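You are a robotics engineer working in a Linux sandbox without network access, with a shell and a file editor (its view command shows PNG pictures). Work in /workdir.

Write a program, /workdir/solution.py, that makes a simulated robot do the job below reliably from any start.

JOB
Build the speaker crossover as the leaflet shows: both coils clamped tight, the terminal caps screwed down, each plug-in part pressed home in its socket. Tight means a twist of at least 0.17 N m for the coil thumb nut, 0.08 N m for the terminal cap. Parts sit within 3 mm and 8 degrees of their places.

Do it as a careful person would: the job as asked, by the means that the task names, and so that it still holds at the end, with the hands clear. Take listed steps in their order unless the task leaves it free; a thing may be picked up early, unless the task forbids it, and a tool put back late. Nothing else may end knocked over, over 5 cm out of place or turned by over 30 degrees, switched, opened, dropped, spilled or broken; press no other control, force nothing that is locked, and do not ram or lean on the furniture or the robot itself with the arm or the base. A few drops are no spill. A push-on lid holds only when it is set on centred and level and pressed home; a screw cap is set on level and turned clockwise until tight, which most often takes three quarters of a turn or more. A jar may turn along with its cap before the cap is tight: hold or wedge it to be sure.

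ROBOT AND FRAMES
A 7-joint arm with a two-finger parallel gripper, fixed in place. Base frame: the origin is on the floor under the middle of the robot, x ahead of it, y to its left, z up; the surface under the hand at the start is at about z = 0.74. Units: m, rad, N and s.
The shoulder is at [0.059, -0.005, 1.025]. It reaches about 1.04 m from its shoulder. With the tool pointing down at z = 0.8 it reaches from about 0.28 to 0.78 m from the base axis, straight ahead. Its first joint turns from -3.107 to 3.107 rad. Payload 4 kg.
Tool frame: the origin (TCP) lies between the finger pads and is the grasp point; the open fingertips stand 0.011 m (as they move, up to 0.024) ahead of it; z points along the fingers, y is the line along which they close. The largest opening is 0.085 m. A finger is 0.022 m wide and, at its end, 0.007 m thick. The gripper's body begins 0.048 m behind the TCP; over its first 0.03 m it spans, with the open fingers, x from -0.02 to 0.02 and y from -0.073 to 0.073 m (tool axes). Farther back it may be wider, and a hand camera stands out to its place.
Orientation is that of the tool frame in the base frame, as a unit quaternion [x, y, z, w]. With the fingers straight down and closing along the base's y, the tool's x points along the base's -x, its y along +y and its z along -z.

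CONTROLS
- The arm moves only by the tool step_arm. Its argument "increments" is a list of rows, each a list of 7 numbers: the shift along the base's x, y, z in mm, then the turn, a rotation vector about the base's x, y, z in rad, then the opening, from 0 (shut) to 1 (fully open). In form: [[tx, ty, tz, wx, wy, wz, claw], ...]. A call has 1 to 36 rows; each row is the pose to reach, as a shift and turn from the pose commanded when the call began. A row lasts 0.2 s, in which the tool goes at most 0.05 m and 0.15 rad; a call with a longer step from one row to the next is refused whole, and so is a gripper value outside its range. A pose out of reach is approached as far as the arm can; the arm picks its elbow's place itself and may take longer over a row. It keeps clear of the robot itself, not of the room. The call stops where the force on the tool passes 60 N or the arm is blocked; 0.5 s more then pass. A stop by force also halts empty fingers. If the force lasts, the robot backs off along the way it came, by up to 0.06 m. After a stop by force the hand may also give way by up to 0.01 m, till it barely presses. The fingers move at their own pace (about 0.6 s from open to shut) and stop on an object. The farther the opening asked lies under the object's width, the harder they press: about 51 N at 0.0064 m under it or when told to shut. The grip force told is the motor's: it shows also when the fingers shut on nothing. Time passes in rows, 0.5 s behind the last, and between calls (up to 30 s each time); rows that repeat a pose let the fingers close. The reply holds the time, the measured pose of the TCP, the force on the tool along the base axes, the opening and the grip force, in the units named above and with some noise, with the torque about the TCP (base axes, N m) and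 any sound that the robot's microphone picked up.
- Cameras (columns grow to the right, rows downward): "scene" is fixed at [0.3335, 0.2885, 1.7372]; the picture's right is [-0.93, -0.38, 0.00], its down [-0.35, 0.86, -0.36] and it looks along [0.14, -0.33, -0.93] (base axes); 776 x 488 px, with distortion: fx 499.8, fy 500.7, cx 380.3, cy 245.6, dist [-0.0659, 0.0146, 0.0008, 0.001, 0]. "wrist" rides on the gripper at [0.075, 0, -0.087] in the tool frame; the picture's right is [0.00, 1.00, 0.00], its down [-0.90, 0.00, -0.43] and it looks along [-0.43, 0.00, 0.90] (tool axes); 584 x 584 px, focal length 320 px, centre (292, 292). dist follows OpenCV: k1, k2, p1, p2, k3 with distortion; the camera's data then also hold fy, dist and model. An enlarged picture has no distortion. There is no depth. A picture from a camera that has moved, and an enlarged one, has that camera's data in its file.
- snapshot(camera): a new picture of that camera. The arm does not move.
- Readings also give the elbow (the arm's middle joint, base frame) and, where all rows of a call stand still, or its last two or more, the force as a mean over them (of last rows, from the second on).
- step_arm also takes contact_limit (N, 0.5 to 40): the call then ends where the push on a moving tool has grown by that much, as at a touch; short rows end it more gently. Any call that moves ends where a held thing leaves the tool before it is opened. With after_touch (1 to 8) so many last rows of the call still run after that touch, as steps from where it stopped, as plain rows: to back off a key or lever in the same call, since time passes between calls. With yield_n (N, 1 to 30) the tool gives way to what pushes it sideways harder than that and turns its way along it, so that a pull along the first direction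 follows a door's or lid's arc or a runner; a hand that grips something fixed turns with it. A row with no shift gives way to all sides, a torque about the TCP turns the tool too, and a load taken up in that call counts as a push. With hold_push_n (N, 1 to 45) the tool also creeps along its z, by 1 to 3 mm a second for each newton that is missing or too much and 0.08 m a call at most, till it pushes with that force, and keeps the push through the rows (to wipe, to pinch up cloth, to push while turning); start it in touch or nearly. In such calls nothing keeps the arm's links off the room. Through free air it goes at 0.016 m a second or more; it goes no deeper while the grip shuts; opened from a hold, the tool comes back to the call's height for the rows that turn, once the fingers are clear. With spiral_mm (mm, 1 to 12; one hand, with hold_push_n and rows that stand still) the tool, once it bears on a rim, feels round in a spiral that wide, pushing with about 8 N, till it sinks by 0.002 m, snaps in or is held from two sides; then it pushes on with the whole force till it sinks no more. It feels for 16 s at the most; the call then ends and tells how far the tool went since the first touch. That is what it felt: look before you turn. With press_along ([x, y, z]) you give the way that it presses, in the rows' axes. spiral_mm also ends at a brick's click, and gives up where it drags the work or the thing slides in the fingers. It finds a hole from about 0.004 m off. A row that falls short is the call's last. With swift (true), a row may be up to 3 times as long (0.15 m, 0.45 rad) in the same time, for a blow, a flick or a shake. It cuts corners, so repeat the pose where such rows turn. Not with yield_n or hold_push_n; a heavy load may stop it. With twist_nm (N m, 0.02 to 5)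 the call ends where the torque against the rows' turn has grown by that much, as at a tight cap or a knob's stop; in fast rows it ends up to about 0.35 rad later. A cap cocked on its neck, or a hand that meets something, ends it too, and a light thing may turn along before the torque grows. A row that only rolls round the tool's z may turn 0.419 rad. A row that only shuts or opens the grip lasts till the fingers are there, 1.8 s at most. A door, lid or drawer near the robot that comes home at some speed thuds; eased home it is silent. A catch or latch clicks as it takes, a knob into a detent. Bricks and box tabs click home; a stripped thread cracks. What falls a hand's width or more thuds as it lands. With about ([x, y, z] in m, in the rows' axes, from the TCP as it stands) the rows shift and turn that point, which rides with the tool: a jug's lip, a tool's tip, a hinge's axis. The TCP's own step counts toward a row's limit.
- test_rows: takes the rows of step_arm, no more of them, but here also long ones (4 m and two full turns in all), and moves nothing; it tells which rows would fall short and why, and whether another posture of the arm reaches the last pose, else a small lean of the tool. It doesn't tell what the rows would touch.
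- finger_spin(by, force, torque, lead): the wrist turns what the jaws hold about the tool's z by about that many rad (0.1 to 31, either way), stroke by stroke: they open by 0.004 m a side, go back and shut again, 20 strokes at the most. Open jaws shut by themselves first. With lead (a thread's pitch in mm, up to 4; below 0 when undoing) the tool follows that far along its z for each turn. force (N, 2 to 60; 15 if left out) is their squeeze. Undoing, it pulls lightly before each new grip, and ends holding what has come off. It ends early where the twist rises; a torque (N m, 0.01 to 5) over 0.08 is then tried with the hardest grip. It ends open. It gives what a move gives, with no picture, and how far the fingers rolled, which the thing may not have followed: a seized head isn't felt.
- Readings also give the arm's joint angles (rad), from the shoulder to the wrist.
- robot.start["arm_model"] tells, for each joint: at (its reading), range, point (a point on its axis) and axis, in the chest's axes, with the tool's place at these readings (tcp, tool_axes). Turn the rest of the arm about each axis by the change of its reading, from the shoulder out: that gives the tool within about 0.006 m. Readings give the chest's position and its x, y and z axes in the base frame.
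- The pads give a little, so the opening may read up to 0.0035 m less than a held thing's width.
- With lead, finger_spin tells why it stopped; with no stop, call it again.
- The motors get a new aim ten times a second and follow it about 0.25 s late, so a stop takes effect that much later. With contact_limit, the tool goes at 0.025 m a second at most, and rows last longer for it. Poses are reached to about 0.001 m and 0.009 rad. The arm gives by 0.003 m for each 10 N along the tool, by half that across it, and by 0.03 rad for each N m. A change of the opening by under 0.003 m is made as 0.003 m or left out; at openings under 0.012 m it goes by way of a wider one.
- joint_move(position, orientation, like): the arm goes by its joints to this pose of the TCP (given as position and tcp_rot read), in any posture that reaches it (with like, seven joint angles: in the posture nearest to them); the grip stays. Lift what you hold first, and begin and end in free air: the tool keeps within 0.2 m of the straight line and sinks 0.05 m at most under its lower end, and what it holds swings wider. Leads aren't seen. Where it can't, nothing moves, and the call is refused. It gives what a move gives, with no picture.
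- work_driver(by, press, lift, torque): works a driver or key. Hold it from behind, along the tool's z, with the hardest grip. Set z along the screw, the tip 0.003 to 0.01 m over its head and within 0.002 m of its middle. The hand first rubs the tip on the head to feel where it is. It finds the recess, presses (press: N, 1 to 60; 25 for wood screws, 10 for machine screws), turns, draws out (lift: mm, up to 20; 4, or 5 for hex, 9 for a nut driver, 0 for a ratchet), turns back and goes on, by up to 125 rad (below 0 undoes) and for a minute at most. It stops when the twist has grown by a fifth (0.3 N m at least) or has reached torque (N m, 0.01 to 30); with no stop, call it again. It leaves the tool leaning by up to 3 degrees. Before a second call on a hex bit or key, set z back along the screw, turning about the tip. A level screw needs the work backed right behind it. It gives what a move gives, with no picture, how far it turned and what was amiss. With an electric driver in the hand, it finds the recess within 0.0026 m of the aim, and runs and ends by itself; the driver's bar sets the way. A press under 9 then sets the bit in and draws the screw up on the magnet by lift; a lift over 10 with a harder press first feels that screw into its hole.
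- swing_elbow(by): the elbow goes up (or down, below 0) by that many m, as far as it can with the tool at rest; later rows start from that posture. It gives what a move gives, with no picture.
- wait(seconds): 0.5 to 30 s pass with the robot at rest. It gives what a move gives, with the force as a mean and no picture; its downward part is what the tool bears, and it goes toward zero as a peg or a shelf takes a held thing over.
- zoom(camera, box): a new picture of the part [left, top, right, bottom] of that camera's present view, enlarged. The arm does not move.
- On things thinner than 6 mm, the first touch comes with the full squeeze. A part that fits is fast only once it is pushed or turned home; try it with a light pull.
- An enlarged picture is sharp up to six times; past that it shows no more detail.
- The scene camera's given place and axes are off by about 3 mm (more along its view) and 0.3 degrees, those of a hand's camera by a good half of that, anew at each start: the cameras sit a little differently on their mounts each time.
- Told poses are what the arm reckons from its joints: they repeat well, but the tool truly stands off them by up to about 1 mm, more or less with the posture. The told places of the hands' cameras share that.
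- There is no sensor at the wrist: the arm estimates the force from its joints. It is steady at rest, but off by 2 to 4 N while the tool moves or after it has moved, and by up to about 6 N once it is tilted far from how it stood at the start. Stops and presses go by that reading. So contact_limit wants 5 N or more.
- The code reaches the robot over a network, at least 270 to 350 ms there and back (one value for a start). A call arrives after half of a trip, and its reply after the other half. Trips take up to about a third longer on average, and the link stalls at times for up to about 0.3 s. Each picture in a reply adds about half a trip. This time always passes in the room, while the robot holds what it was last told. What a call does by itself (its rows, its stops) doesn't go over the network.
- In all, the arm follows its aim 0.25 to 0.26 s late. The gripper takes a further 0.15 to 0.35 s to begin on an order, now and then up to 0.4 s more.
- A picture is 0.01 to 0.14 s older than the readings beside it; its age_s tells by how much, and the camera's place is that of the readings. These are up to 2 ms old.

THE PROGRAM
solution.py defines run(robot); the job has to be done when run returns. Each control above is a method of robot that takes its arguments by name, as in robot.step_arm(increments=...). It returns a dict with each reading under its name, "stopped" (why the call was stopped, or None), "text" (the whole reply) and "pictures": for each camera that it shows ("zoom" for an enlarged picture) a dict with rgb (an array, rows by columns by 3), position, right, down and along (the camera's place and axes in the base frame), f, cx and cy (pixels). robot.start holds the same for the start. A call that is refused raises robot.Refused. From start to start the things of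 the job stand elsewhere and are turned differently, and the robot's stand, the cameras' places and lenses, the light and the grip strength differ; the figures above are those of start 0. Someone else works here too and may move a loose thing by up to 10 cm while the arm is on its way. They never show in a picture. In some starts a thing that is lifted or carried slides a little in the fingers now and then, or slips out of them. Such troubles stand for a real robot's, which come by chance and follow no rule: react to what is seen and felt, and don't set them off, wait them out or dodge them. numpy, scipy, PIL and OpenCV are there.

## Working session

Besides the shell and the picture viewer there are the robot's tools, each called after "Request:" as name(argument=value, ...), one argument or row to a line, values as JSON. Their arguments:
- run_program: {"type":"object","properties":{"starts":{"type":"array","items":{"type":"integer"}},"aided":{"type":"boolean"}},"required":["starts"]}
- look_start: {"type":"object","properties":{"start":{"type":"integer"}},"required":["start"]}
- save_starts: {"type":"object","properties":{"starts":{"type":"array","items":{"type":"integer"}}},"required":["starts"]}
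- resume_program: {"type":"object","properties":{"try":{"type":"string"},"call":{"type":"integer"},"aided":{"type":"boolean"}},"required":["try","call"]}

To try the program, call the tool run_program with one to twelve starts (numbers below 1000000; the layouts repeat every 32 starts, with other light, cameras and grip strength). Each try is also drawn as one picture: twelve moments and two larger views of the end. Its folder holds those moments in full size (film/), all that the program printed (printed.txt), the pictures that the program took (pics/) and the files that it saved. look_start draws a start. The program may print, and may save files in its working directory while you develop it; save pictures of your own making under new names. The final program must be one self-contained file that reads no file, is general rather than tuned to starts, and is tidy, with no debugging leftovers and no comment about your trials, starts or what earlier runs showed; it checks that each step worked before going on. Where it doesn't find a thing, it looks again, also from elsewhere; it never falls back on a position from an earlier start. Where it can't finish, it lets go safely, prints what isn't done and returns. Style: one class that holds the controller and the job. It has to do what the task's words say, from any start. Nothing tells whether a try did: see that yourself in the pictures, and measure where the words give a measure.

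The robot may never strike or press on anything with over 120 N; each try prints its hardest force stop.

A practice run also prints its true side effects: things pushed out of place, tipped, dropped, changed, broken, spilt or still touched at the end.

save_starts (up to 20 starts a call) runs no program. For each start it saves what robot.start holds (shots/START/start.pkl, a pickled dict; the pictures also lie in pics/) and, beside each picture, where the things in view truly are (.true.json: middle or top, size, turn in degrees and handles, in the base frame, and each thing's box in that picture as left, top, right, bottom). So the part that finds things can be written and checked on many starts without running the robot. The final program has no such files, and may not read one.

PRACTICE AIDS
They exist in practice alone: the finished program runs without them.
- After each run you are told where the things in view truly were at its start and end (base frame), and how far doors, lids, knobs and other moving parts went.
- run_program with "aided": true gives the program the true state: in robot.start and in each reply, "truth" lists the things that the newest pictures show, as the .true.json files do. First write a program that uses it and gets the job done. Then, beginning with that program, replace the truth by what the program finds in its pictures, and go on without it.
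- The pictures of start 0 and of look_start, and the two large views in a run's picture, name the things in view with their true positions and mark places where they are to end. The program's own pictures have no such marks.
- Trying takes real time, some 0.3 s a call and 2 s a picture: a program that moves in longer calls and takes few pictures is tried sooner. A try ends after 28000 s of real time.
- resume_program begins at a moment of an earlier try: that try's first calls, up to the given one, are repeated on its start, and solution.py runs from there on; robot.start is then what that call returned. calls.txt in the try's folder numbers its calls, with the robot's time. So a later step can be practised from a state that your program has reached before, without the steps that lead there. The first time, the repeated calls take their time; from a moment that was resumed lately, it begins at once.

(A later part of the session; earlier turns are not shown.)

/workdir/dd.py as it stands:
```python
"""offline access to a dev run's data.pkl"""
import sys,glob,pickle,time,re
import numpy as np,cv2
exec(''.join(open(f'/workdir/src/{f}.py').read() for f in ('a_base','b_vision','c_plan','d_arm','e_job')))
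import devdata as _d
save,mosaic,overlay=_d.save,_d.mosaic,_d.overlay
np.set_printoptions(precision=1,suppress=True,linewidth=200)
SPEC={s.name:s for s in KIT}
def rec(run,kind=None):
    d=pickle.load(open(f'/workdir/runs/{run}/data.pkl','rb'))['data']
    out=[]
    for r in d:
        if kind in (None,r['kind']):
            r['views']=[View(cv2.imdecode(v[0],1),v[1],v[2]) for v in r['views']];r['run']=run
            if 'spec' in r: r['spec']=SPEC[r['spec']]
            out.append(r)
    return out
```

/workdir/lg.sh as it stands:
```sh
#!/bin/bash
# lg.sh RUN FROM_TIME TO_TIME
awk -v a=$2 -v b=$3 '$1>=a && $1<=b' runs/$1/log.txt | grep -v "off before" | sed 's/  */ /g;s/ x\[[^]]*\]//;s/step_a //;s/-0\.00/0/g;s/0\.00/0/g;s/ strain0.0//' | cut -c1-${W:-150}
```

Request:
run_program(
  starts=[108,111,113,115,97,99,104,107,114,117],
  aided=true,
)

```text
start 108: the program ran to its end; ended at 1944 s after 739 calls; force stops 0; side effects: none; picture: runs/036_start108/film.png
truly, at the start (base frame, m): large copper coil middle [0.498, 0.547, 0.762], turned 94.0 degrees; coil clamp disc middle [0.284, 0.45, 0.753], turned -19.0 degrees; small copper coil middle [0.571, 0.476, 0.76], turned -171.0 degrees; coil clamp disc middle [0.45, 0.61, 0.753], turned -138.0 degrees; coil thumb nut middle [0.283, 0.258, 0.746], turned 130.0 degrees; coil thumb nut middle [0.374, 0.281, 0.755], turned -176.0 degrees; terminal cap middle [0.37, 0.553, 0.758], turned -142.0 degrees; terminal cap middle [0.324, 0.182, 0.758], turned -134.0 degrees; bass capacitor middle [0.637, 0.124, 0.761], turned 27.0 degrees; midrange capacitor middle [0.679, 0.005, 0.758], turned 11.0 degrees; film capacitor middle [0.639, 0.057, 0.756], turned -76.0 degrees; cement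 resistor middle [0.382, 0.388, 0.754], turned 9.0 degrees; cement resistor middle [0.395, 0.115, 0.754], turned -142.0 degrees; speaker relay middle [0.606, -0.087, 0.746], turned 162.0 degrees; speaker fuse middle [0.391, 0.153, 0.754], turned -161.0 degrees; grey job board middle [0.474, 0.28, 0.749], turned -78.0 degrees
truly, at the end (base frame, m): large copper coil middle [0.542, 0.377, 0.774], turned 94.0 degrees; coil clamp disc middle [0.557, 0.306, 0.787], turned -49.0 degrees; small copper coil middle [0.557, 0.306, 0.772], turned 171.0 degrees; coil clamp disc middle [0.542, 0.376, 0.791], turned -152.0 degrees; coil thumb nut middle [0.543, 0.377, 0.801], turned 100.0 degrees; coil thumb nut middle [0.558, 0.306, 0.797], turned 170.0 degrees; terminal cap middle [0.58, 0.25, 0.778], turned 177.0 degrees; terminal cap middle [0.59, 0.205, 0.778], turned -137.0 degrees; bass capacitor middle [0.47, 0.37, 0.786], turned -78.0 degrees; midrange capacitor middle [0.48, 0.327, 0.781], turned -78.0 degrees; film capacitor middle [0.489, 0.282, 0.778], turned -78.0 degrees; cement resistor middle [0.522, 0.242, 0.778], turned 102.0 degrees; cement resistor middle [0.485, 0.234, 0.778], turned -78.0 degrees; speaker relay middle [0.532, 0.199, 0.779], turned -78.0 degrees; speaker fuse middle [0.494, 0.191, 0.777], turned -78.0 degrees; crossover board middle [0.528, 0.292, 0.777], turned -78.0 degrees
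The crossover is built.

start 111: the program ran to its end; ended at 2010 s after 738 calls; force stops 0; side effects: none; picture: runs/036_start111/film.png
truly, at the start (base frame, m): large copper coil middle [0.745, 0.181, 0.76], turned 48.0 degrees; coil clamp disc middle [0.634, 0.333, 0.753], turned 25.0 degrees; small copper coil middle [0.742, 0.098, 0.751], turned 77.0 degrees; coil clamp disc middle [0.438, 0.319, 0.753], turned -151.0 degrees; coil thumb nut middle [0.459, 0.191, 0.755], turned 10.0 degrees; coil thumb nut middle [0.414, 0.078, 0.755], turned 90.0 degrees; terminal cap middle [0.466, 0.15, 0.758], turned 158.0 degrees; terminal cap middle [0.399, -0.038, 0.758], turned 138.0 degrees; bass capacitor middle [0.721, -0.263, 0.753], turned 34.0 degrees; midrange capacitor middle [0.522, -0.241, 0.758], turned -30.0 degrees; film capacitor middle [0.609, -0.174, 0.756], turned -102.0 degrees; cement resistor middle [0.48, 0.061, 0.754], turned -74.0 degrees; cement resistor middle [0.426, -0.122, 0.754], turned 179.0 degrees; speaker relay middle [0.353, -0.05, 0.755], turned -53.0 degrees; speaker fuse middle [0.396, -0.082, 0.754], turned -101.0 degrees; green signal lead middle [0.574, -0.474, 0.742]
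truly, at the end (base frame, m): large copper coil middle [0.629, 0.065, 0.774], turned 31.0 degrees; coil clamp disc middle [0.629, 0.065, 0.791], turned -11.0 degrees; small copper coil middle [0.615, -0.006, 0.772], turned 63.0 degrees; coil clamp disc middle [0.615, -0.006, 0.787], turned 170.0 degrees; coil thumb nut middle [0.615, -0.006, 0.797], turned -38.0 degrees; coil thumb nut middle [0.63, 0.064, 0.801], turned 61.0 degrees; terminal cap middle [0.613, -0.067, 0.778], turned 142.0 degrees; terminal cap middle [0.604, -0.112, 0.778], turned 123.0 degrees; bass capacitor middle [0.561, 0.086, 0.786], turned 79.0 degrees; midrange capacitor middle [0.552, 0.043, 0.781], turned 79.0 degrees; film capacitor middle [0.543, -0.002, 0.778], turned -101.0 degrees; cement resistor middle [0.557, -0.052, 0.778], turned -101.0 degrees; cement resistor middle [0.52, -0.044, 0.778], turned -101.0 degrees; speaker relay middle [0.548, -0.095, 0.778], turned -101.0 degrees; speaker fuse middle [0.511, -0.087, 0.777], turned -101.0 degrees; crossover board middle [0.582, -0.008, 0.777], turned -101.0 degrees
The crossover is built.

start 113: the program ran to its end; ended at 2272 s after 929 calls; force stops 0; side effects: none; picture: runs/036_start113/film.png
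truly, at the start (base frame, m): large copper coil middle [0.584, 0.485, 0.762], turned -151.0 degrees; coil clamp disc middle [0.576, 0.571, 0.748], turned 14.0 degrees; small copper coil middle [0.715, 0.124, 0.756], turned 150.0 degrees; coil clamp disc middle [0.432, 0.342, 0.753], turned -174.0 degrees; coil thumb nut middle [0.407, 0.494, 0.755], turned -165.0 degrees; coil thumb nut middle [0.523, 0.361, 0.755], turned -165.0 degrees; terminal cap middle [0.469, 0.545, 0.758], turned -120.0 degrees; terminal cap middle [0.385, -0.066, 0.758], turned -95.0 degrees; bass capacitor middle [0.712, 0.296, 0.76], turned 27.0 degrees; midrange capacitor middle [0.717, 0.037, 0.749], turned 106.0 degrees; film capacitor middle [0.673, 0.024, 0.756], turned -71.0 degrees; cement resistor middle [0.465, 0.119, 0.754], turned 121.0 degrees; cement resistor middle [0.344, 0.13, 0.745], turned -34.0 degrees; speaker relay middle [0.481, -0.049, 0.755], turned 169.0 degrees; speaker fuse middle [0.485, -0.127, 0.754], turned -50.0 degrees; green signal lead middle [0.66, -0.254, 0.742]
truly, at the end (base frame, m): large copper coil middle [0.623, 0.286, 0.774], turned -166.0 degrees; coil clamp disc middle [0.623, 0.286, 0.791], turned -31.0 degrees; small copper coil middle [0.621, 0.214, 0.772], turned 153.0 degrees; coil clamp disc middle [0.621, 0.214, 0.787], turned 170.0 degrees; coil thumb nut middle [0.621, 0.214, 0.797], turned 168.0 degrees; coil thumb nut middle [0.623, 0.286, 0.801], turned 164.0 degrees; terminal cap middle [0.63, 0.154, 0.778], turned -165.0 degrees; terminal cap middle [0.628, 0.108, 0.778], turned -61.0 degrees; bass capacitor middle [0.552, 0.296, 0.786], turned 88.0 degrees; midrange capacitor middle [0.55, 0.252, 0.781], turned 88.0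 degrees; film capacitor middle [0.549, 0.206, 0.779], turned 88.0 degrees; cement resistor middle [0.572, 0.16, 0.778], turned 88.0 degrees; cement resistor middle [0.534, 0.16, 0.778], turned 88.0 degrees; speaker relay middle [0.57, 0.116, 0.779], turned 88.0 degrees; speaker fuse middle [0.532, 0.117, 0.777], turned 88.0 degrees; crossover board middle [0.589, 0.207, 0.777], turned -92.0 degrees
The crossover is built.

start 115: the program ran to its end; ended at 1953 s after 702 calls; force stops 0; side effects: none; picture: runs/036_start115/film.png
truly, at the start (base frame, m): large copper coil middle [0.681, 0.292, 0.762], turned -39.0 degrees; coil clamp disc middle [0.354, 0.194, 0.753], turned -57.0 degrees; small copper coil middle [0.573, 0.243, 0.76], turned 125.0 degrees; coil clamp disc middle [0.444, 0.284, 0.753], turned -129.0 degrees; coil thumb nut middle [0.401, 0.341, 0.755], turned -95.0 degrees; coil thumb nut middle [0.448, 0.419, 0.755], turned -175.0 degrees; terminal cap middle [0.355, -0.015, 0.758], turned 106.0 degrees; terminal cap middle [0.397, 0.034, 0.758], turned 106.0 degrees; bass capacitor middle [0.622, -0.095, 0.764], turned 1.0 degrees; film capacitor middle [0.667, -0.084, 0.756], turned -178.0 degrees; cement resistor middle [0.595, -0.31, 0.745], turned 158.0 degrees; cement resistor middle [0.468, -0.1, 0.754], turned -39.0 degrees; speaker relay middle [0.537, -0.252, 0.758], turned 86.0 degrees; speaker fuse middle [0.342, -0.091, 0.752], turned -56.0 degrees; crossover board middle [0.575, 0.071, 0.777], turned -91.0 degrees; grey job board middle [0.52, 0.072, 0.749], turned -91.0 degrees
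truly, at the end (base frame, m): large copper coil middle [0.608, 0.15, 0.774], turned -47.0 degrees; coil clamp disc middle [0.609, 0.151, 0.791], turned -73.0 degrees; small copper coil middle [0.608, 0.079, 0.772], turned 120.0 degrees; coil clamp disc middle [0.607, 0.079, 0.787], turned -159.0 degrees; coil thumb nut middle [0.609, 0.151, 0.801], turned -136.0 degrees; coil thumb nut middle [0.608, 0.079, 0.797], turned 151.0 degrees; terminal cap middle [0.617, 0.019, 0.778], turned 122.0 degrees; terminal cap middle [0.616, -0.027, 0.778], turned 109.0 degrees; bass capacitor middle [0.537, 0.16, 0.786], turned -91.0 degrees; midrange capacitor middle [0.536, 0.116, 0.781], turned -91.0 degrees; film capacitor middle [0.535, 0.07, 0.778], turned -91.0 degrees; cement resistor middle [0.559, 0.023, 0.778], turned -91.0 degrees; cement resistor middle [0.521, 0.024, 0.778], turned -91.0 degrees; speaker relay middle [0.558, -0.02, 0.779], turned 89.0 degrees; speaker fuse middle [0.52, -0.02, 0.777], turned -91.0 degrees; crossover board middle [0.575, 0.071, 0.777], turned -91.0 degrees
The crossover is built.

start 97: the program ran to its end; ended at 2084 s after 823 calls; force stops 0; side effects: none; picture: runs/036_start97/film.png
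truly, at the start (base frame, m): large copper coil middle [0.69, 0.313, 0.762], turned 5.0 degrees; coil clamp disc middle [0.417, 0.481, 0.753], turned -86.0 degrees; small copper coil middle [0.725, 0.38, 0.76], turned -164.0 degrees; coil clamp disc middle [0.567, 0.41, 0.753], turned 153.0 degrees; coil thumb nut middle [0.591, 0.456, 0.755], turned -107.0 degrees; coil thumb nut middle [0.384, 0.154, 0.755], turned 38.0 degrees; terminal cap middle [0.45, 0.254, 0.758], turned 55.0 degrees; terminal cap middle [0.451, 0.364, 0.758], turned 150.0 degrees; bass capacitor middle [0.783, 0.283, 0.753], turned 37.0 degrees; midrange capacitor middle [0.565, -0.023, 0.758], turned -31.0 degrees; film capacitor middle [0.643, -0.111, 0.756], turned -145.0 degrees; cement resistor middle [0.622, -0.179, 0.754], turned -108.0 degrees; cement resistor middle [0.662, -0.192, 0.754], turned 7.0 degrees; speaker relay middle [0.354, -0.017, 0.753], turned -171.0 degrees; speaker fuse middle [0.38, 0.055, 0.754], turned 56.0 degrees; grey job board middle [0.547, 0.154, 0.749], turned -95.0 degrees
truly, at the end (base frame, m): large copper coil middle [0.642, 0.226, 0.774], turned -13.0 degrees; coil clamp disc middle [0.642, 0.226, 0.791], turned -114.0 degrees; small copper coil middle [0.635, 0.155, 0.772], turned 168.0 degrees; coil clamp disc middle [0.635, 0.154, 0.787], turned 120.0 degrees; coil thumb nut middle [0.642, 0.226, 0.801], turned -126.0 degrees; coil thumb nut middle [0.635, 0.154, 0.797], turned 27.0 degrees; terminal cap middle [0.64, 0.093, 0.778], turned 42.0 degrees; terminal cap middle [0.635, 0.048, 0.778], turned 100.0 degrees; bass capacitor middle [0.571, 0.241, 0.786], turned 85.0 degrees; midrange capacitor middle [0.567, 0.197, 0.781], turned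 85.0 degrees; film capacitor middle [0.563, 0.151, 0.779], turned -95.0 degrees; cement resistor middle [0.582, 0.103, 0.778], turned -95.0 degrees; cement resistor middle [0.545, 0.107, 0.778], turned 85.0 degrees; speaker relay middle [0.578, 0.059, 0.779], turned 85.0 degrees; speaker fuse middle [0.54, 0.063, 0.777], turned 85.0 degrees; crossover board middle [0.603, 0.149, 0.777], turned -95.0 degrees
The crossover is built.

start 99: the program ran to its end; ended at 2091 s after 846 calls; force stops 0; side effects: none; picture: runs/036_start99/film.png
truly, at the start (base frame, m): large copper coil middle [0.682, 0.38, 0.762], turned -120.0 degrees; coil clamp disc middle [0.501, 0.452, 0.753], turned 90.0 degrees; small copper coil middle [0.769, 0.347, 0.755], turned -37.0 degrees; coil clamp disc middle [0.391, 0.368, 0.744], turned 120.0 degrees; coil thumb nut middle [0.586, 0.364, 0.755], turned -85.0 degrees; coil thumb nut middle [0.441, 0.459, 0.755], turned -173.0 degrees; terminal cap middle [0.501, 0.249, 0.758], turned 178.0 degrees; terminal cap middle [0.459, 0.274, 0.758], turned 70.0 degrees; bass capacitor middle [0.759, 0.017, 0.753], turned -131.0 degrees; midrange capacitor middle [0.663, -0.067, 0.758], turned -1.0 degrees; film capacitor middle [0.678, -0.128, 0.756], turned 169.0 degrees; cement resistor middle [0.449, -0.104, 0.767], turned 63.0 degrees; cement resistor middle [0.452, -0.179, 0.754], turned 168.0 degrees; speaker relay middle [0.383, 0.054, 0.755], turned 82.0 degrees; speaker fuse middle [0.439, 0.147, 0.754], turned 122.0 degrees; grey job board middle [0.55, 0.13, 0.749], turned -97.0 degrees
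truly, at the end (base frame, m): large copper coil middle [0.647, 0.198, 0.774], turned -144.0 degrees; coil clamp disc middle [0.648, 0.198, 0.791], turned 69.0 degrees; small copper coil middle [0.638, 0.126, 0.772], turned -45.0 degrees; coil clamp disc middle [0.638, 0.127, 0.787], turned 71.0 degrees; coil thumb nut middle [0.638, 0.127, 0.797], turned -125.0 degrees; coil thumb nut middle [0.648, 0.198, 0.801], turned 153.0 degrees; terminal cap middle [0.641, 0.066, 0.778], turned 160.0 degrees; terminal cap middle [0.635, 0.02, 0.778], turned 39.0 degrees; bass capacitor middle [0.577, 0.215, 0.786], turned -97.0 degrees; midrange capacitor middle [0.572, 0.172, 0.781], turned 83.0 degrees; film capacitor middle [0.566, 0.126, 0.779], turned 83.0 degrees; cement resistor middle [0.584, 0.078, 0.778], turned 83.0 degrees; cement resistor middle [0.546, 0.082, 0.778], turned 83.0 degrees; speaker relay middle [0.578, 0.034, 0.779], turned 83.0 degrees; speaker fuse middle [0.54, 0.039, 0.777], turned -97.0 degrees; crossover board middle [0.606, 0.123, 0.777], turned -97.0 degrees
The crossover is built.

start 104: the program ran to its end; ended at 1993 s after 771 calls; force stops 0; side effects: none; picture: runs/036_start104/film.png
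truly, at the start (base frame, m): large copper coil middle [0.677, 0.239, 0.762], turned -116.0 degrees; coil clamp disc middle [0.522, 0.333, 0.753], turned -117.0 degrees; small copper coil middle [0.741, 0.304, 0.756], turned 77.0 degrees; coil clamp disc middle [0.665, 0.375, 0.753], turned 166.0 degrees; coil thumb nut middle [0.403, 0.196, 0.755], turned -123.0 degrees; coil thumb nut middle [0.512, 0.276, 0.755], turned -136.0 degrees; terminal cap middle [0.423, 0.084, 0.758], turned -8.0 degrees; terminal cap middle [0.358, 0.161, 0.749], turned -99.0 degrees; bass capacitor middle [0.64, -0.261, 0.761], turned 32.0 degrees; midrange capacitor middle [0.664, -0.184, 0.758], turned 4.0 degrees; film capacitor middle [0.683, -0.251, 0.756], turned -69.0 degrees; cement resistor middle [0.438, -0.046, 0.754], turned 51.0 degrees; cement resistor middle [0.385, -0.036, 0.754], turned 55.0 degrees; speaker relay middle [0.394, 0.015, 0.755], turned 38.0 degrees; speaker fuse middle [0.469, -0.092, 0.754], turned 135.0 degrees; grey job board middle [0.542, 0.05, 0.749], turned -93.0 degrees
truly, at the end (base frame, m): large copper coil middle [0.634, 0.125, 0.774], turned -138.0 degrees; coil clamp disc middle [0.634, 0.125, 0.791], turned -153.0 degrees; small copper coil middle [0.629, 0.053, 0.772], turned 63.0 degrees; coil clamp disc middle [0.63, 0.053, 0.787], turned 149.0 degrees; coil thumb nut middle [0.63, 0.053, 0.797], turned -157.0 degrees; coil thumb nut middle [0.634, 0.125, 0.801], turned -156.0 degrees; terminal cap middle [0.636, -0.007, 0.778], turned -35.0 degrees; terminal cap middle [0.634, -0.053, 0.778], turned -153.0 degrees; bass capacitor middle [0.562, 0.137, 0.786], turned 87.0 degrees; midrange capacitor middle [0.56, 0.094, 0.781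], turned 87.0 degrees; film capacitor middle [0.557, 0.048, 0.779], turned -93.0 degrees; cement resistor middle [0.579, 0.0, 0.778], turned 87.0 degrees; cement resistor middle [0.541, 0.003, 0.778], turned 87.0 degrees; speaker relay middle [0.576, -0.044, 0.778], turned -93.0 degrees; speaker fuse middle [0.538, -0.042, 0.777], turned 87.0 degrees; crossover board middle [0.597, 0.047, 0.777], turned -93.0 degrees
The crossover is built.

start 107: the program ran to its end; ended at 2130 s after 938 calls; force stops 0; side effects: none; picture: runs/036_start107/film.png
truly, at the start (base frame, m): large copper coil middle [0.6, 0.45, 0.76], turned 39.0 degrees; coil clamp disc middle [0.284, 0.15, 0.749], turned 145.0 degrees; small copper coil middle [0.462, 0.436, 0.76], turned -108.0 degrees; coil clamp disc middle [0.517, 0.511, 0.752], turned -142.0 degrees; coil thumb nut middle [0.413, 0.498, 0.75], turned 120.0 degrees; coil thumb nut middle [0.362, 0.242, 0.755], turned -110.0 degrees; terminal cap middle [0.244, 0.336, 0.749], turned -81.0 degrees; terminal cap middle [0.291, 0.246, 0.758], turned -123.0 degrees; bass capacitor middle [0.71, 0.096, 0.752], turned -178.0 degrees; midrange capacitor middle [0.659, 0.01, 0.758], turned 44.0 degrees; cement resistor middle [0.398, 0.197, 0.754], turned -167.0 degrees; cement resistor middle [0.45, -0.04, 0.754], turned -105.0 degrees; speaker relay middle [0.536, -0.231, 0.746], turned 174.0 degrees; speaker fuse middle [0.639, -0.213, 0.745], turned -81.0 degrees; grey job board middle [0.469, 0.145, 0.749], turned -80.0 degrees; crossover board middle [0.524, 0.154, 0.777], turned -80.0 degrees
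truly, at the end (base frame, m): large copper coil middle [0.542, 0.239, 0.774], turned 33.0 degrees; coil clamp disc middle [0.542, 0.239, 0.791], turned 125.0 degrees; small copper coil middle [0.554, 0.168, 0.772], turned -141.0 degrees; coil clamp disc middle [0.554, 0.168, 0.787], turned 176.0 degrees; coil thumb nut middle [0.385, 0.574, 0.746], turned -39.0 degrees; coil thumb nut middle [0.542, 0.239, 0.801], turned -139.0 degrees; terminal cap middle [0.574, 0.11, 0.778], turned -172.0 degrees; terminal cap middle [0.582, 0.065, 0.778], turned -168.0 degrees; bass capacitor middle [0.47, 0.235, 0.786], turned -80.0 degrees; midrange capacitor middle [0.477, 0.191, 0.781], turned 100.0 degrees; film capacitor middle [0.485, 0.146, 0.778], turned -80.0 degrees; cement resistor middle [0.516, 0.105, 0.778], turned -80.0 degrees; cement resistor middle [0.479, 0.098, 0.778], turned -80.0 degrees; speaker relay middle [0.524, 0.061, 0.779], turned -80.0 degrees; speaker fuse middle [0.486, 0.055, 0.777], turned -80.0 degrees; crossover board middle [0.524, 0.155, 0.777], turned -80.0 degrees
gave up small coil's thumb nut
The crossover is built.

start 114: the program ran to its end; ended at 2325 s after 918 calls; force stops 0; side effects: none; picture: runs/036_start114/film.png
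truly, at the start (base frame, m): large copper coil middle [0.804, 0.244, 0.759], turned 93.0 degrees; coil clamp disc middle [0.457, 0.259, 0.753], turned -129.0 degrees; small copper coil middle [0.74, -0.022, 0.757], turned 0.0 degrees; coil clamp disc middle [0.54, 0.18, 0.753], turned -168.0 degrees; coil thumb nut middle [0.527, 0.275, 0.755], turned 75.0 degrees; coil thumb nut middle [0.595, 0.312, 0.755], turned -104.0 degrees; terminal cap middle [0.355, -0.021, 0.749], turned 74.0 degrees; terminal cap middle [0.379, -0.334, 0.749], turned 161.0 degrees; bass capacitor middle [0.533, -0.291, 0.761], turned -3.0 degrees; midrange capacitor middle [0.651, -0.161, 0.758], turned -10.0 degrees; film capacitor middle [0.659, -0.223, 0.756], turned 163.0 degrees; cement resistor middle [0.482, -0.019, 0.754], turned 171.0 degrees; cement resistor middle [0.453, -0.107, 0.754], turned -105.0 degrees; speaker relay middle [0.419, 0.006, 0.755], turned -99.0 degrees; speaker fuse middle [0.39, -0.169, 0.754], turned 176.0 degrees
truly, at the end (base frame, m): large copper coil middle [0.667, 0.072, 0.774], turned 84.0 degrees; coil clamp disc middle [0.668, 0.072, 0.791], turned -159.0 degrees; small copper coil middle [0.652, 0.002, 0.772], turned -6.0 degrees; coil clamp disc middle [0.652, 0.002, 0.787], turned 168.0 degrees; coil thumb nut middle [0.652, 0.002, 0.797], turned 27.0 degrees; coil thumb nut middle [0.667, 0.072, 0.801], turned -154.0 degrees; terminal cap middle [0.649, -0.059, 0.778], turned 97.0 degrees; terminal cap middle [0.639, -0.104, 0.778], turned -175.0 degrees; bass capacitor middle [0.599, 0.096, 0.786], turned -103.0 degrees; midrange capacitor middle [0.589, 0.052, 0.781], turned -103.0 degrees; film capacitor middle [0.579, 0.008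, 0.778], turned -103.0 degrees; cement resistor middle [0.593, -0.042, 0.778], turned -103.0 degrees; cement resistor middle [0.556, -0.034, 0.778], turned -103.0 degrees; speaker relay middle [0.583, -0.086, 0.779], turned -103.0 degrees; speaker fuse middle [0.546, -0.077, 0.777], turned -103.0 degrees; crossover board middle [0.619, 0.001, 0.777], turned -103.0 degrees
The crossover is built.

start 117: the program ran to its end; ended at 1925 s after 724 calls; force stops 0; side effects: none; picture: runs/036_start117/film.png
truly, at the start (base frame, m): large copper coil middle [0.544, 0.432, 0.762], turned -156.0 degrees; coil clamp disc middle [0.305, 0.432, 0.753], turned -101.0 degrees; small copper coil middle [0.619, 0.364, 0.76], turned -19.0 degrees; coil clamp disc middle [0.363, 0.348, 0.753], turned 175.0 degrees; coil thumb nut middle [0.389, 0.276, 0.755], turned -14.0 degrees; coil thumb nut middle [0.445, 0.341, 0.755], turned -169.0 degrees; terminal cap middle [0.308, 0.264, 0.749], turned 2.0 degrees; terminal cap middle [0.387, -0.003, 0.758], turned -114.0 degrees; bass capacitor middle [0.709, 0.318, 0.753], turned 72.0 degrees; midrange capacitor middle [0.748, 0.088, 0.749], turned 10.0 degrees; film capacitor middle [0.57, 0.007, 0.758], turned -119.0 degrees; cement resistor middle [0.662, -0.141, 0.754], turned -171.0 degrees; cement resistor middle [0.407, -0.04, 0.754], turned -157.0 degrees; speaker relay middle [0.361, -0.07, 0.753], turned -157.0 degrees; speaker fuse middle [0.463, 0.047, 0.754], turned 32.0 degrees; crossover board middle [0.563, 0.167, 0.777], turned -82.0 degrees
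truly, at the end (base frame, m): large copper coil middle [0.584, 0.251, 0.774], turned -172.0 degrees; coil clamp disc middle [0.584, 0.251, 0.791], turned -124.0 degrees; small copper coil middle [0.594, 0.179, 0.772], turned -22.0 degrees; coil clamp disc middle [0.594, 0.179, 0.787], turned 145.0 degrees; coil thumb nut middle [0.594, 0.179, 0.797], turned -56.0 degrees; coil thumb nut middle [0.585, 0.251, 0.801], turned 153.0 degrees; terminal cap middle [0.612, 0.121, 0.778], turned -22.0 degrees; terminal cap middle [0.618, 0.076, 0.778], turned -96.0 degrees; bass capacitor middle [0.512, 0.249, 0.786], turned 98.0 degrees; midrange capacitor middle [0.518, 0.206, 0.781], turned 98.0 degrees; film capacitor middle [0.524, 0.16, 0.778], turned -82.0 degrees; cement resistor middle [0.554, 0.118, 0.778], turned -82.0 degrees; cement resistor middle [0.516, 0.112, 0.778], turned -82.0 degrees; speaker relay middle [0.56, 0.074, 0.778], turned -82.0 degrees; speaker fuse middle [0.522, 0.069, 0.777], turned -82.0 degrees; crossover board middle [0.564, 0.167, 0.777], turned -82.0 degrees
The crossover is built.
```

```bash
cd /workdir; for r in runs/036_*; do echo "== $r"; grep '!!' $r/log.txt | grep -v "is built" | cut -c1-110; done; grep -n "install small coil's thumb\|GAVE" runs/036_start107/log.txt
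```

```text
== runs/036_start104
 307.7 !! small coil's disc: it is not where it was seen
== runs/036_start107
 652.2 !! small coil's thumb nut: stopped in row 5: the held thing left the tool; the commanded pose is now th
 699.5 !! small coil's thumb nut: it was not found
 779.4 !! small coil's thumb nut: the fingers cannot get at it
 806.3 !! small coil's thumb nut: the fingers cannot get at it
 832.9 !! small coil's thumb nut: the fingers cannot get at it
 860.2 !! small coil's thumb nut: the fingers cannot get at it
 886.7 !! small coil's thumb nut: the fingers cannot get at it
 912.8 !! small coil's thumb nut: the fingers cannot get at it
1394.9 !! grey resistor: the fingers met something
== runs/036_start108
1463.3 !! fuse: it does not go on
== runs/036_start111
 372.7 !! large coil's thumb nut: the fingers missed it
== runs/036_start113
 432.3 !! large coil's thumb nut: the fingers missed it
2088.2 !! bass capacitor: out of reach
2107.5 !! bass capacitor: out of reach
== runs/036_start114
 117.5 !! large coil: the fingers missed it
 210.3 !! large coil: it slipped out of the fingers
 338.7 !! large coil: it slipped out of the fingers
== runs/036_start115
1646.4 !! midrange capacitor: the fingers met something
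== runs/036_start117
1369.8 !! relay: out of reach
== runs/036_start97
 392.5 !! large coil's thumb nut: the fingers missed it
== runs/036_start99
1132.7 !! white resistor: it is not where it was seen
1536.7 !! fuse: stopped in row 3: the held thing left the tool; the commanded pose is now the measured one
85: 621.8 #241 install small coil's thumb nut
117: 912.8 GAVE UP small coil's thumb nut
```

```bash
cd /workdir && W=200 ./lg.sh 036_start107 621 913 | grep -v short; cat > /tmp/lo.py <<'E'
import sys; sys.path.insert(0,"/workdir")
from dd import *
ims=[]
for r in rec('036_start107','loose'):
    if r['spec'].name=="small coil's thumb nut":
        for v in r['views']: ims.append(cv2.resize(v.rgb,(300,300)))
ims=ims[:8]
while len(ims)%4: ims.append(ims[0]*0)
m=np.vstack([np.hstack(ims[i:i+4]) for i in range(0,len(ims),4)])
cv2.imwrite('pics/a.png',m[...,::-1])
E
OMP_NUM_THREADS=1 python /tmp/lo.py
```

```text
 621.8 #241 install small coil's thumb nut
 635.5 seen [-357.6 -51.3 9.5] z[-0.70 0 0.71] small coi [0.66 0.55] err[-0.6 -0.6 -0.5] tilt45
 635.5 grip [-367.3 -50.5 29.5] z[0.08 -0.07 -0.99] lean6 open14 direct=False
 645.1 #253 10 [-367.1 -50.5 29.0] F[0 0 0] w35.5 g0 
 648.1 #255 [-367.0 -50.5 29.1] F[0 0 0] w21.6 g52 
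 650.2 #256 set_down 
 652.2 #258 [-349.1 -42.6 117.4] F[-1 -1 0] w9.5 g0 row 5: the held thing left the tool 
 652.2 !! small coil's thumb nut: stopped in row 5: the held thing left the tool; the commanded pose is now the measured one
 652.2 #258 free_hand 
 653.8 #259 survey 
 699.5 found 6[-226 -246] 7[-130 -213] 10[378 -51] 11[381 49] 12[305 111] 13[168 112] 14[93 174] 9[178 -108] 8[-67 -117] missing ["small coil's thumb nut"]
 699.5 !! small coil's thumb nut: it was not found
 699.5 #295 free_hand 
 710.7 #296 survey 
 757.3 found 5[-437 -66] 6[-226 -245] 7[-130 -214] 10[378 -51] 11[381 49] 12[305 111] 13[168 112] 14[93 174] 9[178 -108] 8[-67 -117] missing []
 779.4 seen [-436.6 -66.5 6.2] z[0 0 1.00] small coi [0.74 0.66] flat err[0.1 -1.1 0.1] tilt0
 779.4 !! small coil's thumb nut: the fingers cannot get at it
 779.4 #341 free_hand 
 806.3 seen [-436.9 -66.4 6.2] z[0 0 1.00] small coi [0.72 0.67] flat err[-0.3 -1.0 0.1] tilt0
 806.3 !! small coil's thumb nut: the fingers cannot get at it
 806.3 #351 free_hand 
 832.9 seen [-436.9 -66.4 6.2] z[0 0 1.00] small coi [0.68 0.71] flat err[-0.3 -1.0 0.1] tilt0
 832.9 !! small coil's thumb nut: the fingers cannot get at it
 832.9 #361 free_hand 
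 860.2 seen [-436.8 -66.4 6.2] z[0 0 1.00] small coi [0.72 0.64] flat err[-0.1 -1.0 0.1] tilt0
 860.2 !! small coil's thumb nut: the fingers cannot get at it
 860.2 #371 free_hand 
 886.7 seen [-436.9 -66.6 6.2] z[0 0 1.00] small coi [0.72 0.68] flat err[-0.3 -1.1 0.1] tilt0
 886.7 !! small coil's thumb nut: the fingers cannot get at it
 886.7 #381 free_hand 
 912.8 seen [-436.9 -66.4 6.2] z[0 0 1.00] small coi [0.63 0.69] flat err[-0.3 -0.9 0.1] tilt0
 912.8 !! small coil's thumb nut: the fingers cannot get at it
 912.8 GAVE UP small coil's thumb nut
 912.8 #391 free_hand 
```

View /workdir/pics/a.png

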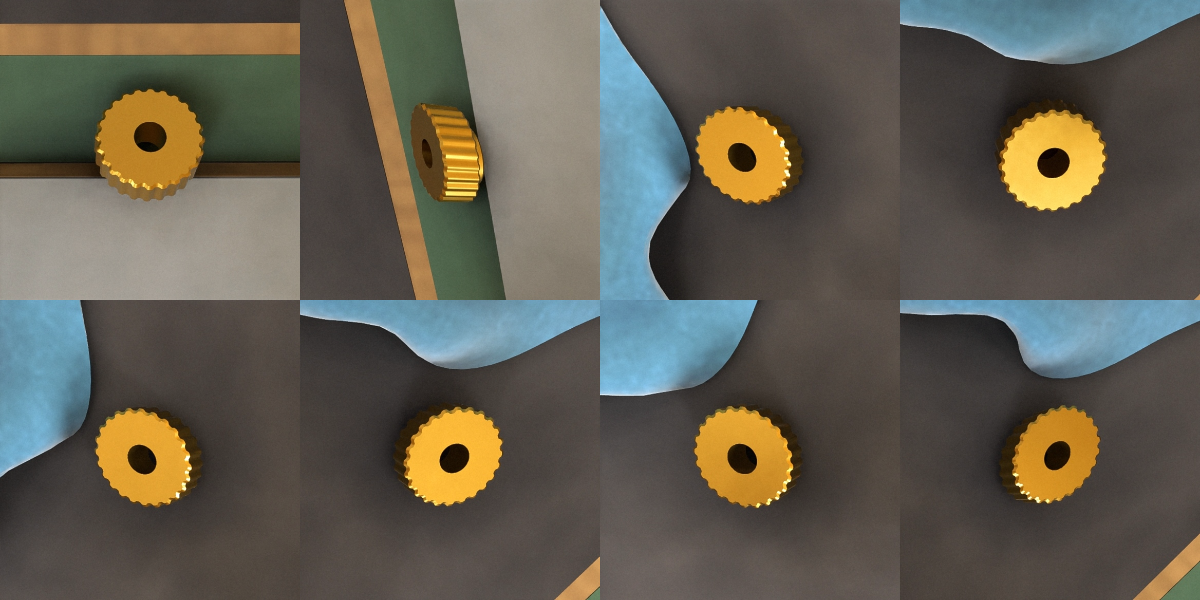

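View /workdir/runs/036_start107/film.png

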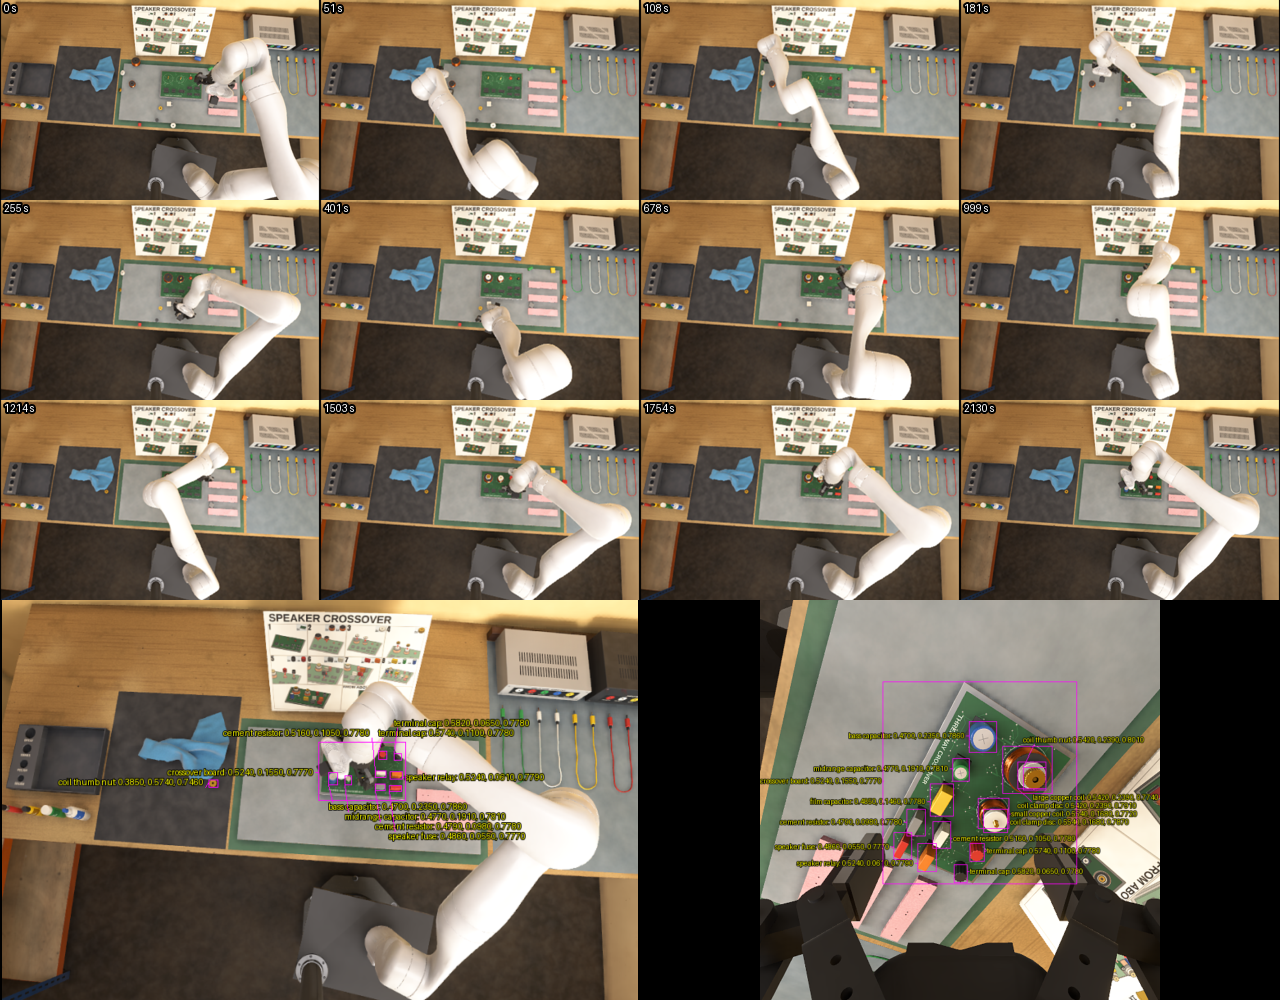

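```bash
cd /workdir && ./lg.sh 036_start114 90 430 | grep -v "short\|found\|free_hand"; echo; W=230 ./lg.sh 036_start113 2040 2140 | cut -c1-170 | uniq -f1 | tail -22; echo; ./lg.sh 036_start117 1335 1400 | uniq -f1| tail -14
```

```text
 104.5 seen [-277.4 129.1 18.3] z[0.02 0.22 0.97] large coi [0.47 0.45] err[0.4 0.7 -0.7] tilt14
 104.5 grip [-273.5 126.8 31.7] z[-0.35 0.28 -0.90] lean26 open14 direct=False
 113.0 #60 10 [-274.1 126.8 31.7] F[2 -0 -0] w65.9 g0 
 117.5 !! large coil: the fingers missed it
 120.0 #64 survey 
 197.1 seen [-271.1 204.1 13.2] z[0 0 1.00] large coi [0.44 0.42] flat err[0.9 0.5 0.2] tilt0
 197.1 grip [-270.4 194.9 30.3] z[-0.05 0.64 -0.77] lean40 open14 direct=False
 205.5 #112 10 [-270.5 195.2 30.0] F[0 0 2] w65.9 g0 
 208.7 #114 [-270.6 195.1 30.2] F[0 0 2] w51.8 g51 
 210.3 #115 [-270.4 195.0 66.2] F[0 0 0] w40.0 g0 row 5: the held thing left the tool 
 210.3 !! large coil: it slipped out of the fingers
 212.3 #116 survey 
 289.7 seen [-274.2 204.0 13.2] z[0 0 1.00] large coi [0.40 0.53] flat err[0.9 0.1 0.2] tilt0
 289.7 grip [-274.1 198.0 26.5] z[-0.02 0.64 -0.77] lean40 open14 direct=False strain0.2
 298.6 #164 10 [-273.9 198.0 26.4] F[-1 1 1] w66.6 g0 
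 301.9 #166 [-274.0 197.9 26.6] F[-1 1 1] w51.5 g51 
 304.0 #167 set_down 
 312.1 #170 6 [-218.3 -29.3 35.8] F[0 2 -0] w51.5 g51 row 14: TOUCH 
 325.4 seen [-218.0 -23.4 22.1] z[0 0 1.00] large coi [0.41 0.42] flat err[0.3 0.8 0.2] tilt0
 325.4 grip [-218.0 -23.4 33.2] z[0 0 -1.00] lean0 open14 direct=True
 333.8 #181 10 [-218.1 -24.0 33.1] F[1 2 -0] w65.9 g0 
 337.0 #183 [-218.2 -23.8 33.6] F[1 1 0] w52.5 g51 
 338.7 #184 [-218.1 -23.4 68.0] F[0 1 -0] w40.0 g0 row 6: the held thing left the tool 
 338.7 !! large coil: it slipped out of the fingers
 340.8 #185 survey 
 417.0 seen [-217.6 -23.5 22.1] z[0 0 1.00] large coi [0.40 0.42] flat err[-0.2 0.6 0.2] tilt0
 417.0 grip [-217.6 -23.5 33.2] z[0 0 -1.00] lean0 open14 direct=True
 425.7 #233 10 [-217.6 -23.6 33.3] F[1 1 1] w66.6 g0 
 428.7 #235 [-217.3 -23.4 33.6] F[-0 0 1] w51.8 g51 

2067.3 short would fall short: row 31, 32, 33, 34, 35, 36 (row 31: joint 7 at its end (1 is at the shoulder); short by 03 m and 0.227 rad; another posture of the arm reac
2067.3 short would fall short: row 33, 34, 35, 36 (row 33: joint 6, 7 at its end (1 is at the shoulder); short by 0.089 m and 0.0 rad; another posture of the arm reaches 
2071.4 short would fall short: row 30, 31, 32, 33 (row 30: joint 7 at its end (1 is at the shoulder); short by 02 m and 0.175 rad; another posture of the arm reaches the 
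2088.2 !! bass capacitor: out of reach
2088.2 #831 free_hand 
2089.9 short would fall short: row 5, 6, 7, 8, 9, 10 (row 5: joint 6, 7 at its end (1 is at the shoulder); short by 0.023 m and 0.035 rad; another posture of the arm reac
2089.9 short would fall short: row 15, 16, 17 (row 15: joint 6, 7 at its end (1 is at the shoulder); short by 07 m and 0.0 rad; another posture of the arm reaches the las
2089.9 short would fall short: row 32, 33, 34, 35, 36 (row 32: joint 6, 7 at its end (1 is at the shoulder); short by 02 m and 0.716 rad; another posture of the arm reach
2089.9 short would fall short: row 35, 36 (row 35: joint 6, 7 at its end (1 is at the shoulder); short by 07 m and 0.0 rad; another posture of the arm reaches the last po
2089.9 short would fall short: row 19, 20, 21 (row 19: joint 6, 7 at its end (1 is at the shoulder); short by 07 m and 0.0 rad; another posture of the arm reaches the las
2089.9 short would fall short: row 29, 30, 31, 32, 33, 34, 35, 36 (row 29: joint 4, 7 at its end (1 is at the shoulder); short by 01 m and 3.456 rad; another posture of t
2089.9 short would fall short: row 1, 2, 3, 4, 5, 19, 20, 21 (row 1: joint 6, 7 at its end (1 is at the shoulder); short by 02 m and 0.052 rad; another posture of the arm
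2089.9 short would fall short: row 1, 2, 3, 29 (row 1: joint 6, 7 at its end (1 is at the shoulder); short by 02 m and 0.052 rad; another posture of the arm reaches the l
2089.9 short would fall short: row 18, 19, 20 (row 18: joint 6, 7 at its end (1 is at the shoulder); short by 0.013 m and 0.017 rad; another posture of the arm reaches th
2107.5 !! bass capacitor: out of reach
2107.5 #845 free_hand 
2116.6 short would fall short: row 7, 8, 9, 10, 11, 12, 13, 14 (row 7: joint 5, 7 at its end (1 is at the shoulder); short by 08 m and 0.122 rad; another posture of the a
2116.6 short would fall short: row 11, 12, 13, 14, 15, 16, 17, 18, 19, 20, 21, 22, 23, 24, 25, 26, 27, 28, 29, 30, 31, 32, 33, 34 (row 11: joint 5, 7 at its end (1 is at 
2127.9 seen [-219.2 -102.0 21.3] z[0.71 0.71 0] bass capa [0.61 0.57] flat err[0.2 0.2 -0.7] tilt90
2127.9 grip [-210.8 -94.4 34.8] z[-0.63 -0.60 -0.50] lean60 open14 direct=True strain0.1
2136.8 #861 10 [-210.8 -94.7 35.0] F[0 -2 -2] w38.9 g0 
2139.9 #863 [-210.8 -94.7 35.3] F[0 -2 -2] w24.8 g55 

1338.3 press 6.2:16 4.9:19 4.7:23 3.8:29 -0.3:24 SNAP
1338.3 IN True [-0.3 0.0 -0.1] lean30 head-90
1349.3 #438 7 [92.2 -16.0 79.1] F[-2 -0 1] w0.0 g35 row 19: TOUCH 
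1349.3 proud -0.29
1356.0 press 2.5:23 SNAP
1369.8 !! relay: out of reach
1369.8 #446 free_hand 
1371.4 short would fall short: row 2, 3, 4, 5 (row 2: joint 5, 7 at its end (1 is at the shoulder); short by 03 m and 0.087 rad; another posture of th
1371.4 short would fall short: row 3, 4, 5, 6, 7, 8 (row 3: joint 5, 7 at its end (1 is at the shoulder); short by 01 m and 0.07 rad; another posture 
1389.4 #454 7 [92.2 -15.9 78.9] F[-2 2 1] w0.0 g34 row 19: TOUCH 
1389.4 proud -0.49
1396.0 press 2.3:23 SNAP
```

```bash
cd /workdir && ./lg.sh 036_start107 1380 1425 | grep -v "short\|found\|free_hand"; echo; ./lg.sh 036_start115 1630 1680 | grep -v "short\|free_hand"; echo; ./lg.sh 036_start108 1385 1560 | grep -v "short\|free_hand"; cat > /tmp/lo.py <<'E'
import sys; sys.path.insert(0,"/workdir")
from dd import *
ims=[]
for r in rec('036_start114','loose'):
    if r['spec'].name=="large coil":
        for v in r['views']: ims.append(cv2.resize(v.rgb,(300,300)))
ims=ims[:12]
while len(ims)%4: ims.append(ims[0]*0)
m=np.vstack([np.hstack(ims[i:i+4]) for i in range(0,len(ims),4)])
cv2.imwrite('pics/a.png',m[...,::-1])
E
OMP_NUM_THREADS=1 python /tmp/lo.py
```

```text
1384.9 seen [177.8 -107.7 14.5] z[-0.41 -0.91 0] grey resi [0.47 0.58] flat err[-0.1 -0.8 0.5] tilt90
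1384.9 grip [178.6 -105.9 35.0] z[0 0 -1.00] lean0 open6 direct=False
1393.3 #560 10 [177.0 -105.0 47.3] F[0 1 0] w32.0 g0 {'out of reach, approached as far as the arm can': 'row 6 (row 6: joint 5, 7 at its end (1 is at 
1394.9 !! grey resistor: the fingers met something
1407.8 seen [177.8 -107.8 14.5] z[-0.41 -0.91 0] grey resi [0.34 0.56] flat err[-0.1 -0.9 0.5] tilt90
1407.8 grip [181.3 -100.1 37.6] z[-0.14 -0.31 -0.94] lean20 open14 direct=False
1407.8 #583 unwind 

1635.4 seen [257.8 164.3 8.7] z[-0.79 -0.62 0] midrange [0.48 0.48] flat err[-0.2 0.1 -0.3] tilt90
1635.4 grip [248.7 154.5 25.5] z[0.64 0.58 -0.50] lean60 open14 direct=True
1644.7 #554 10 [250.5 155.9 30.1] F[1 -2 8] w32.3 g0 
1646.4 !! midrange capacitor: the fingers met something
1662.6 seen [257.7 164.3 8.8] z[-0.79 -0.61 0] midrange [0.44 0.38] flat err[-0.3 0.0 -0.2] tilt90
1662.6 grip [258.0 161.0 29.4] z[-0.01 0.16 -0.99] lean9 open14 direct=False
1671.7 #568 10 [257.6 160.6 29.7] F[-1 2 0] w32.0 g0 
1675.2 #570 [257.7 160.7 29.9] F[-1 2 0] w17.7 g45 
1677.2 #571 set_down 

1389.5 seen [70.8 -154.2 13.8] z[-0.87 -0.49 0.03] fuse [0.75 0.66] flat err[-0.4 -1.4 -0.4] tilt88
1389.5 grip [59.0 -160.9 34.0] z[0.74 0.42 -0.53] lean58 open14 direct=True
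1398.5 #466 10 [59.2 -161.0 33.5] F[-1 -1 2] w44.3 g0 
1401.6 #468 [59.1 -161.1 33.7] F[-1 -1 2] w29.6 g51 
1403.6 #469 mount fuse
1409.1 held F[-0 -1 1] d [-0.3 -0.2 -2.1] rot [-3.9 0.0 -0.0] err[-0.7 0.9 0.7] tilt1/4
1416.2 pins 3.7:1
1424.8 pins 7.0:11
1424.8 IN False [0.2 1.1 7.0] lean30 head-90
1427.0 held F[-1 0 0] d [-0.1 -0.4 -0.3] rot [-0.0 -0.0 -0.0] err[-0.9 0.1 0.8] tilt2/0
1434.3 pins 3.3:-0
1443.2 pins 6.9:11
1443.2 IN False [0.3 0.9 6.9] lean30 head-90
1445.3 held F[-0 -0 -1] d [0.0 -0.3 -0.5] rot [1.9 -0.0 -0.0] err[-0.8 0.2 -0.2] tilt5/2
1452.6 pins 7.1:5
1461.3 pins 8.3:12
1461.3 IN False [0.2 0.4 8.3] lean30 head-90
1463.3 !! fuse: it does not go on
1465.1 held F[-1 -0 -1] d [-0.0 -0.0 -0.2] rot [4.9 0.0 -0.0] err[-1.1 -0.7 0.2] tilt7/5
1465.1 #500 set_down 
1475.9 #503 6 [-173.4 -115.0 35.8] F[1 -4 3] w29.6 g51 row 14: TOUCH 
1491.1 seen [-181.4 -101.1 13.8] z[0.50 -0.87 0.03] fuse [0.78 0.65] flat err[0.3 -0.7 -0.4] tilt88
1491.1 grip [-181.8 -100.5 36.9] z[0.02 -0.03 -1.00] lean2 open14 direct=False
1498.4 #517 10 [-181.5 -100.2 36.3] F[0 -0 1] w43.7 g0 
1501.4 #519 [-181.6 -100.1 36.6] F[0 0 1] w30.0 g51 
1503.4 #520 set_down 
1511.1 #523 6 [-182.5 -101.6 37.1] F[1 -2 3] w30.0 g51 row 14: TOUCH 
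1521.8 seen [-182.6 -102.1 13.8] z[0.50 -0.86 0.03] fuse [0.77 0.63] flat err[0.4 -0.9 -0.4] tilt88
1521.8 grip [-175.7 -113.8 34.0] z[-0.43 0.73 -0.53] lean58 open14 direct=True
1530.1 #534 10 [-176.1 -113.5 34.1] F[1 -3 1] w44.1 g0 
1533.3 #536 [-176.2 -113.5 34.3] F[0 -2 3] w29.6 g51 
1535.3 #537 mount fuse
1540.6 held F[0 -0 1] d [-0.3 -0.3 0.1] rot [-0.0 0.0 -0.0] err[-0.3 -0.6 0.4] tilt0/0
1547.8 pins 8.4:10
1556.7 pins 6.5:13
```

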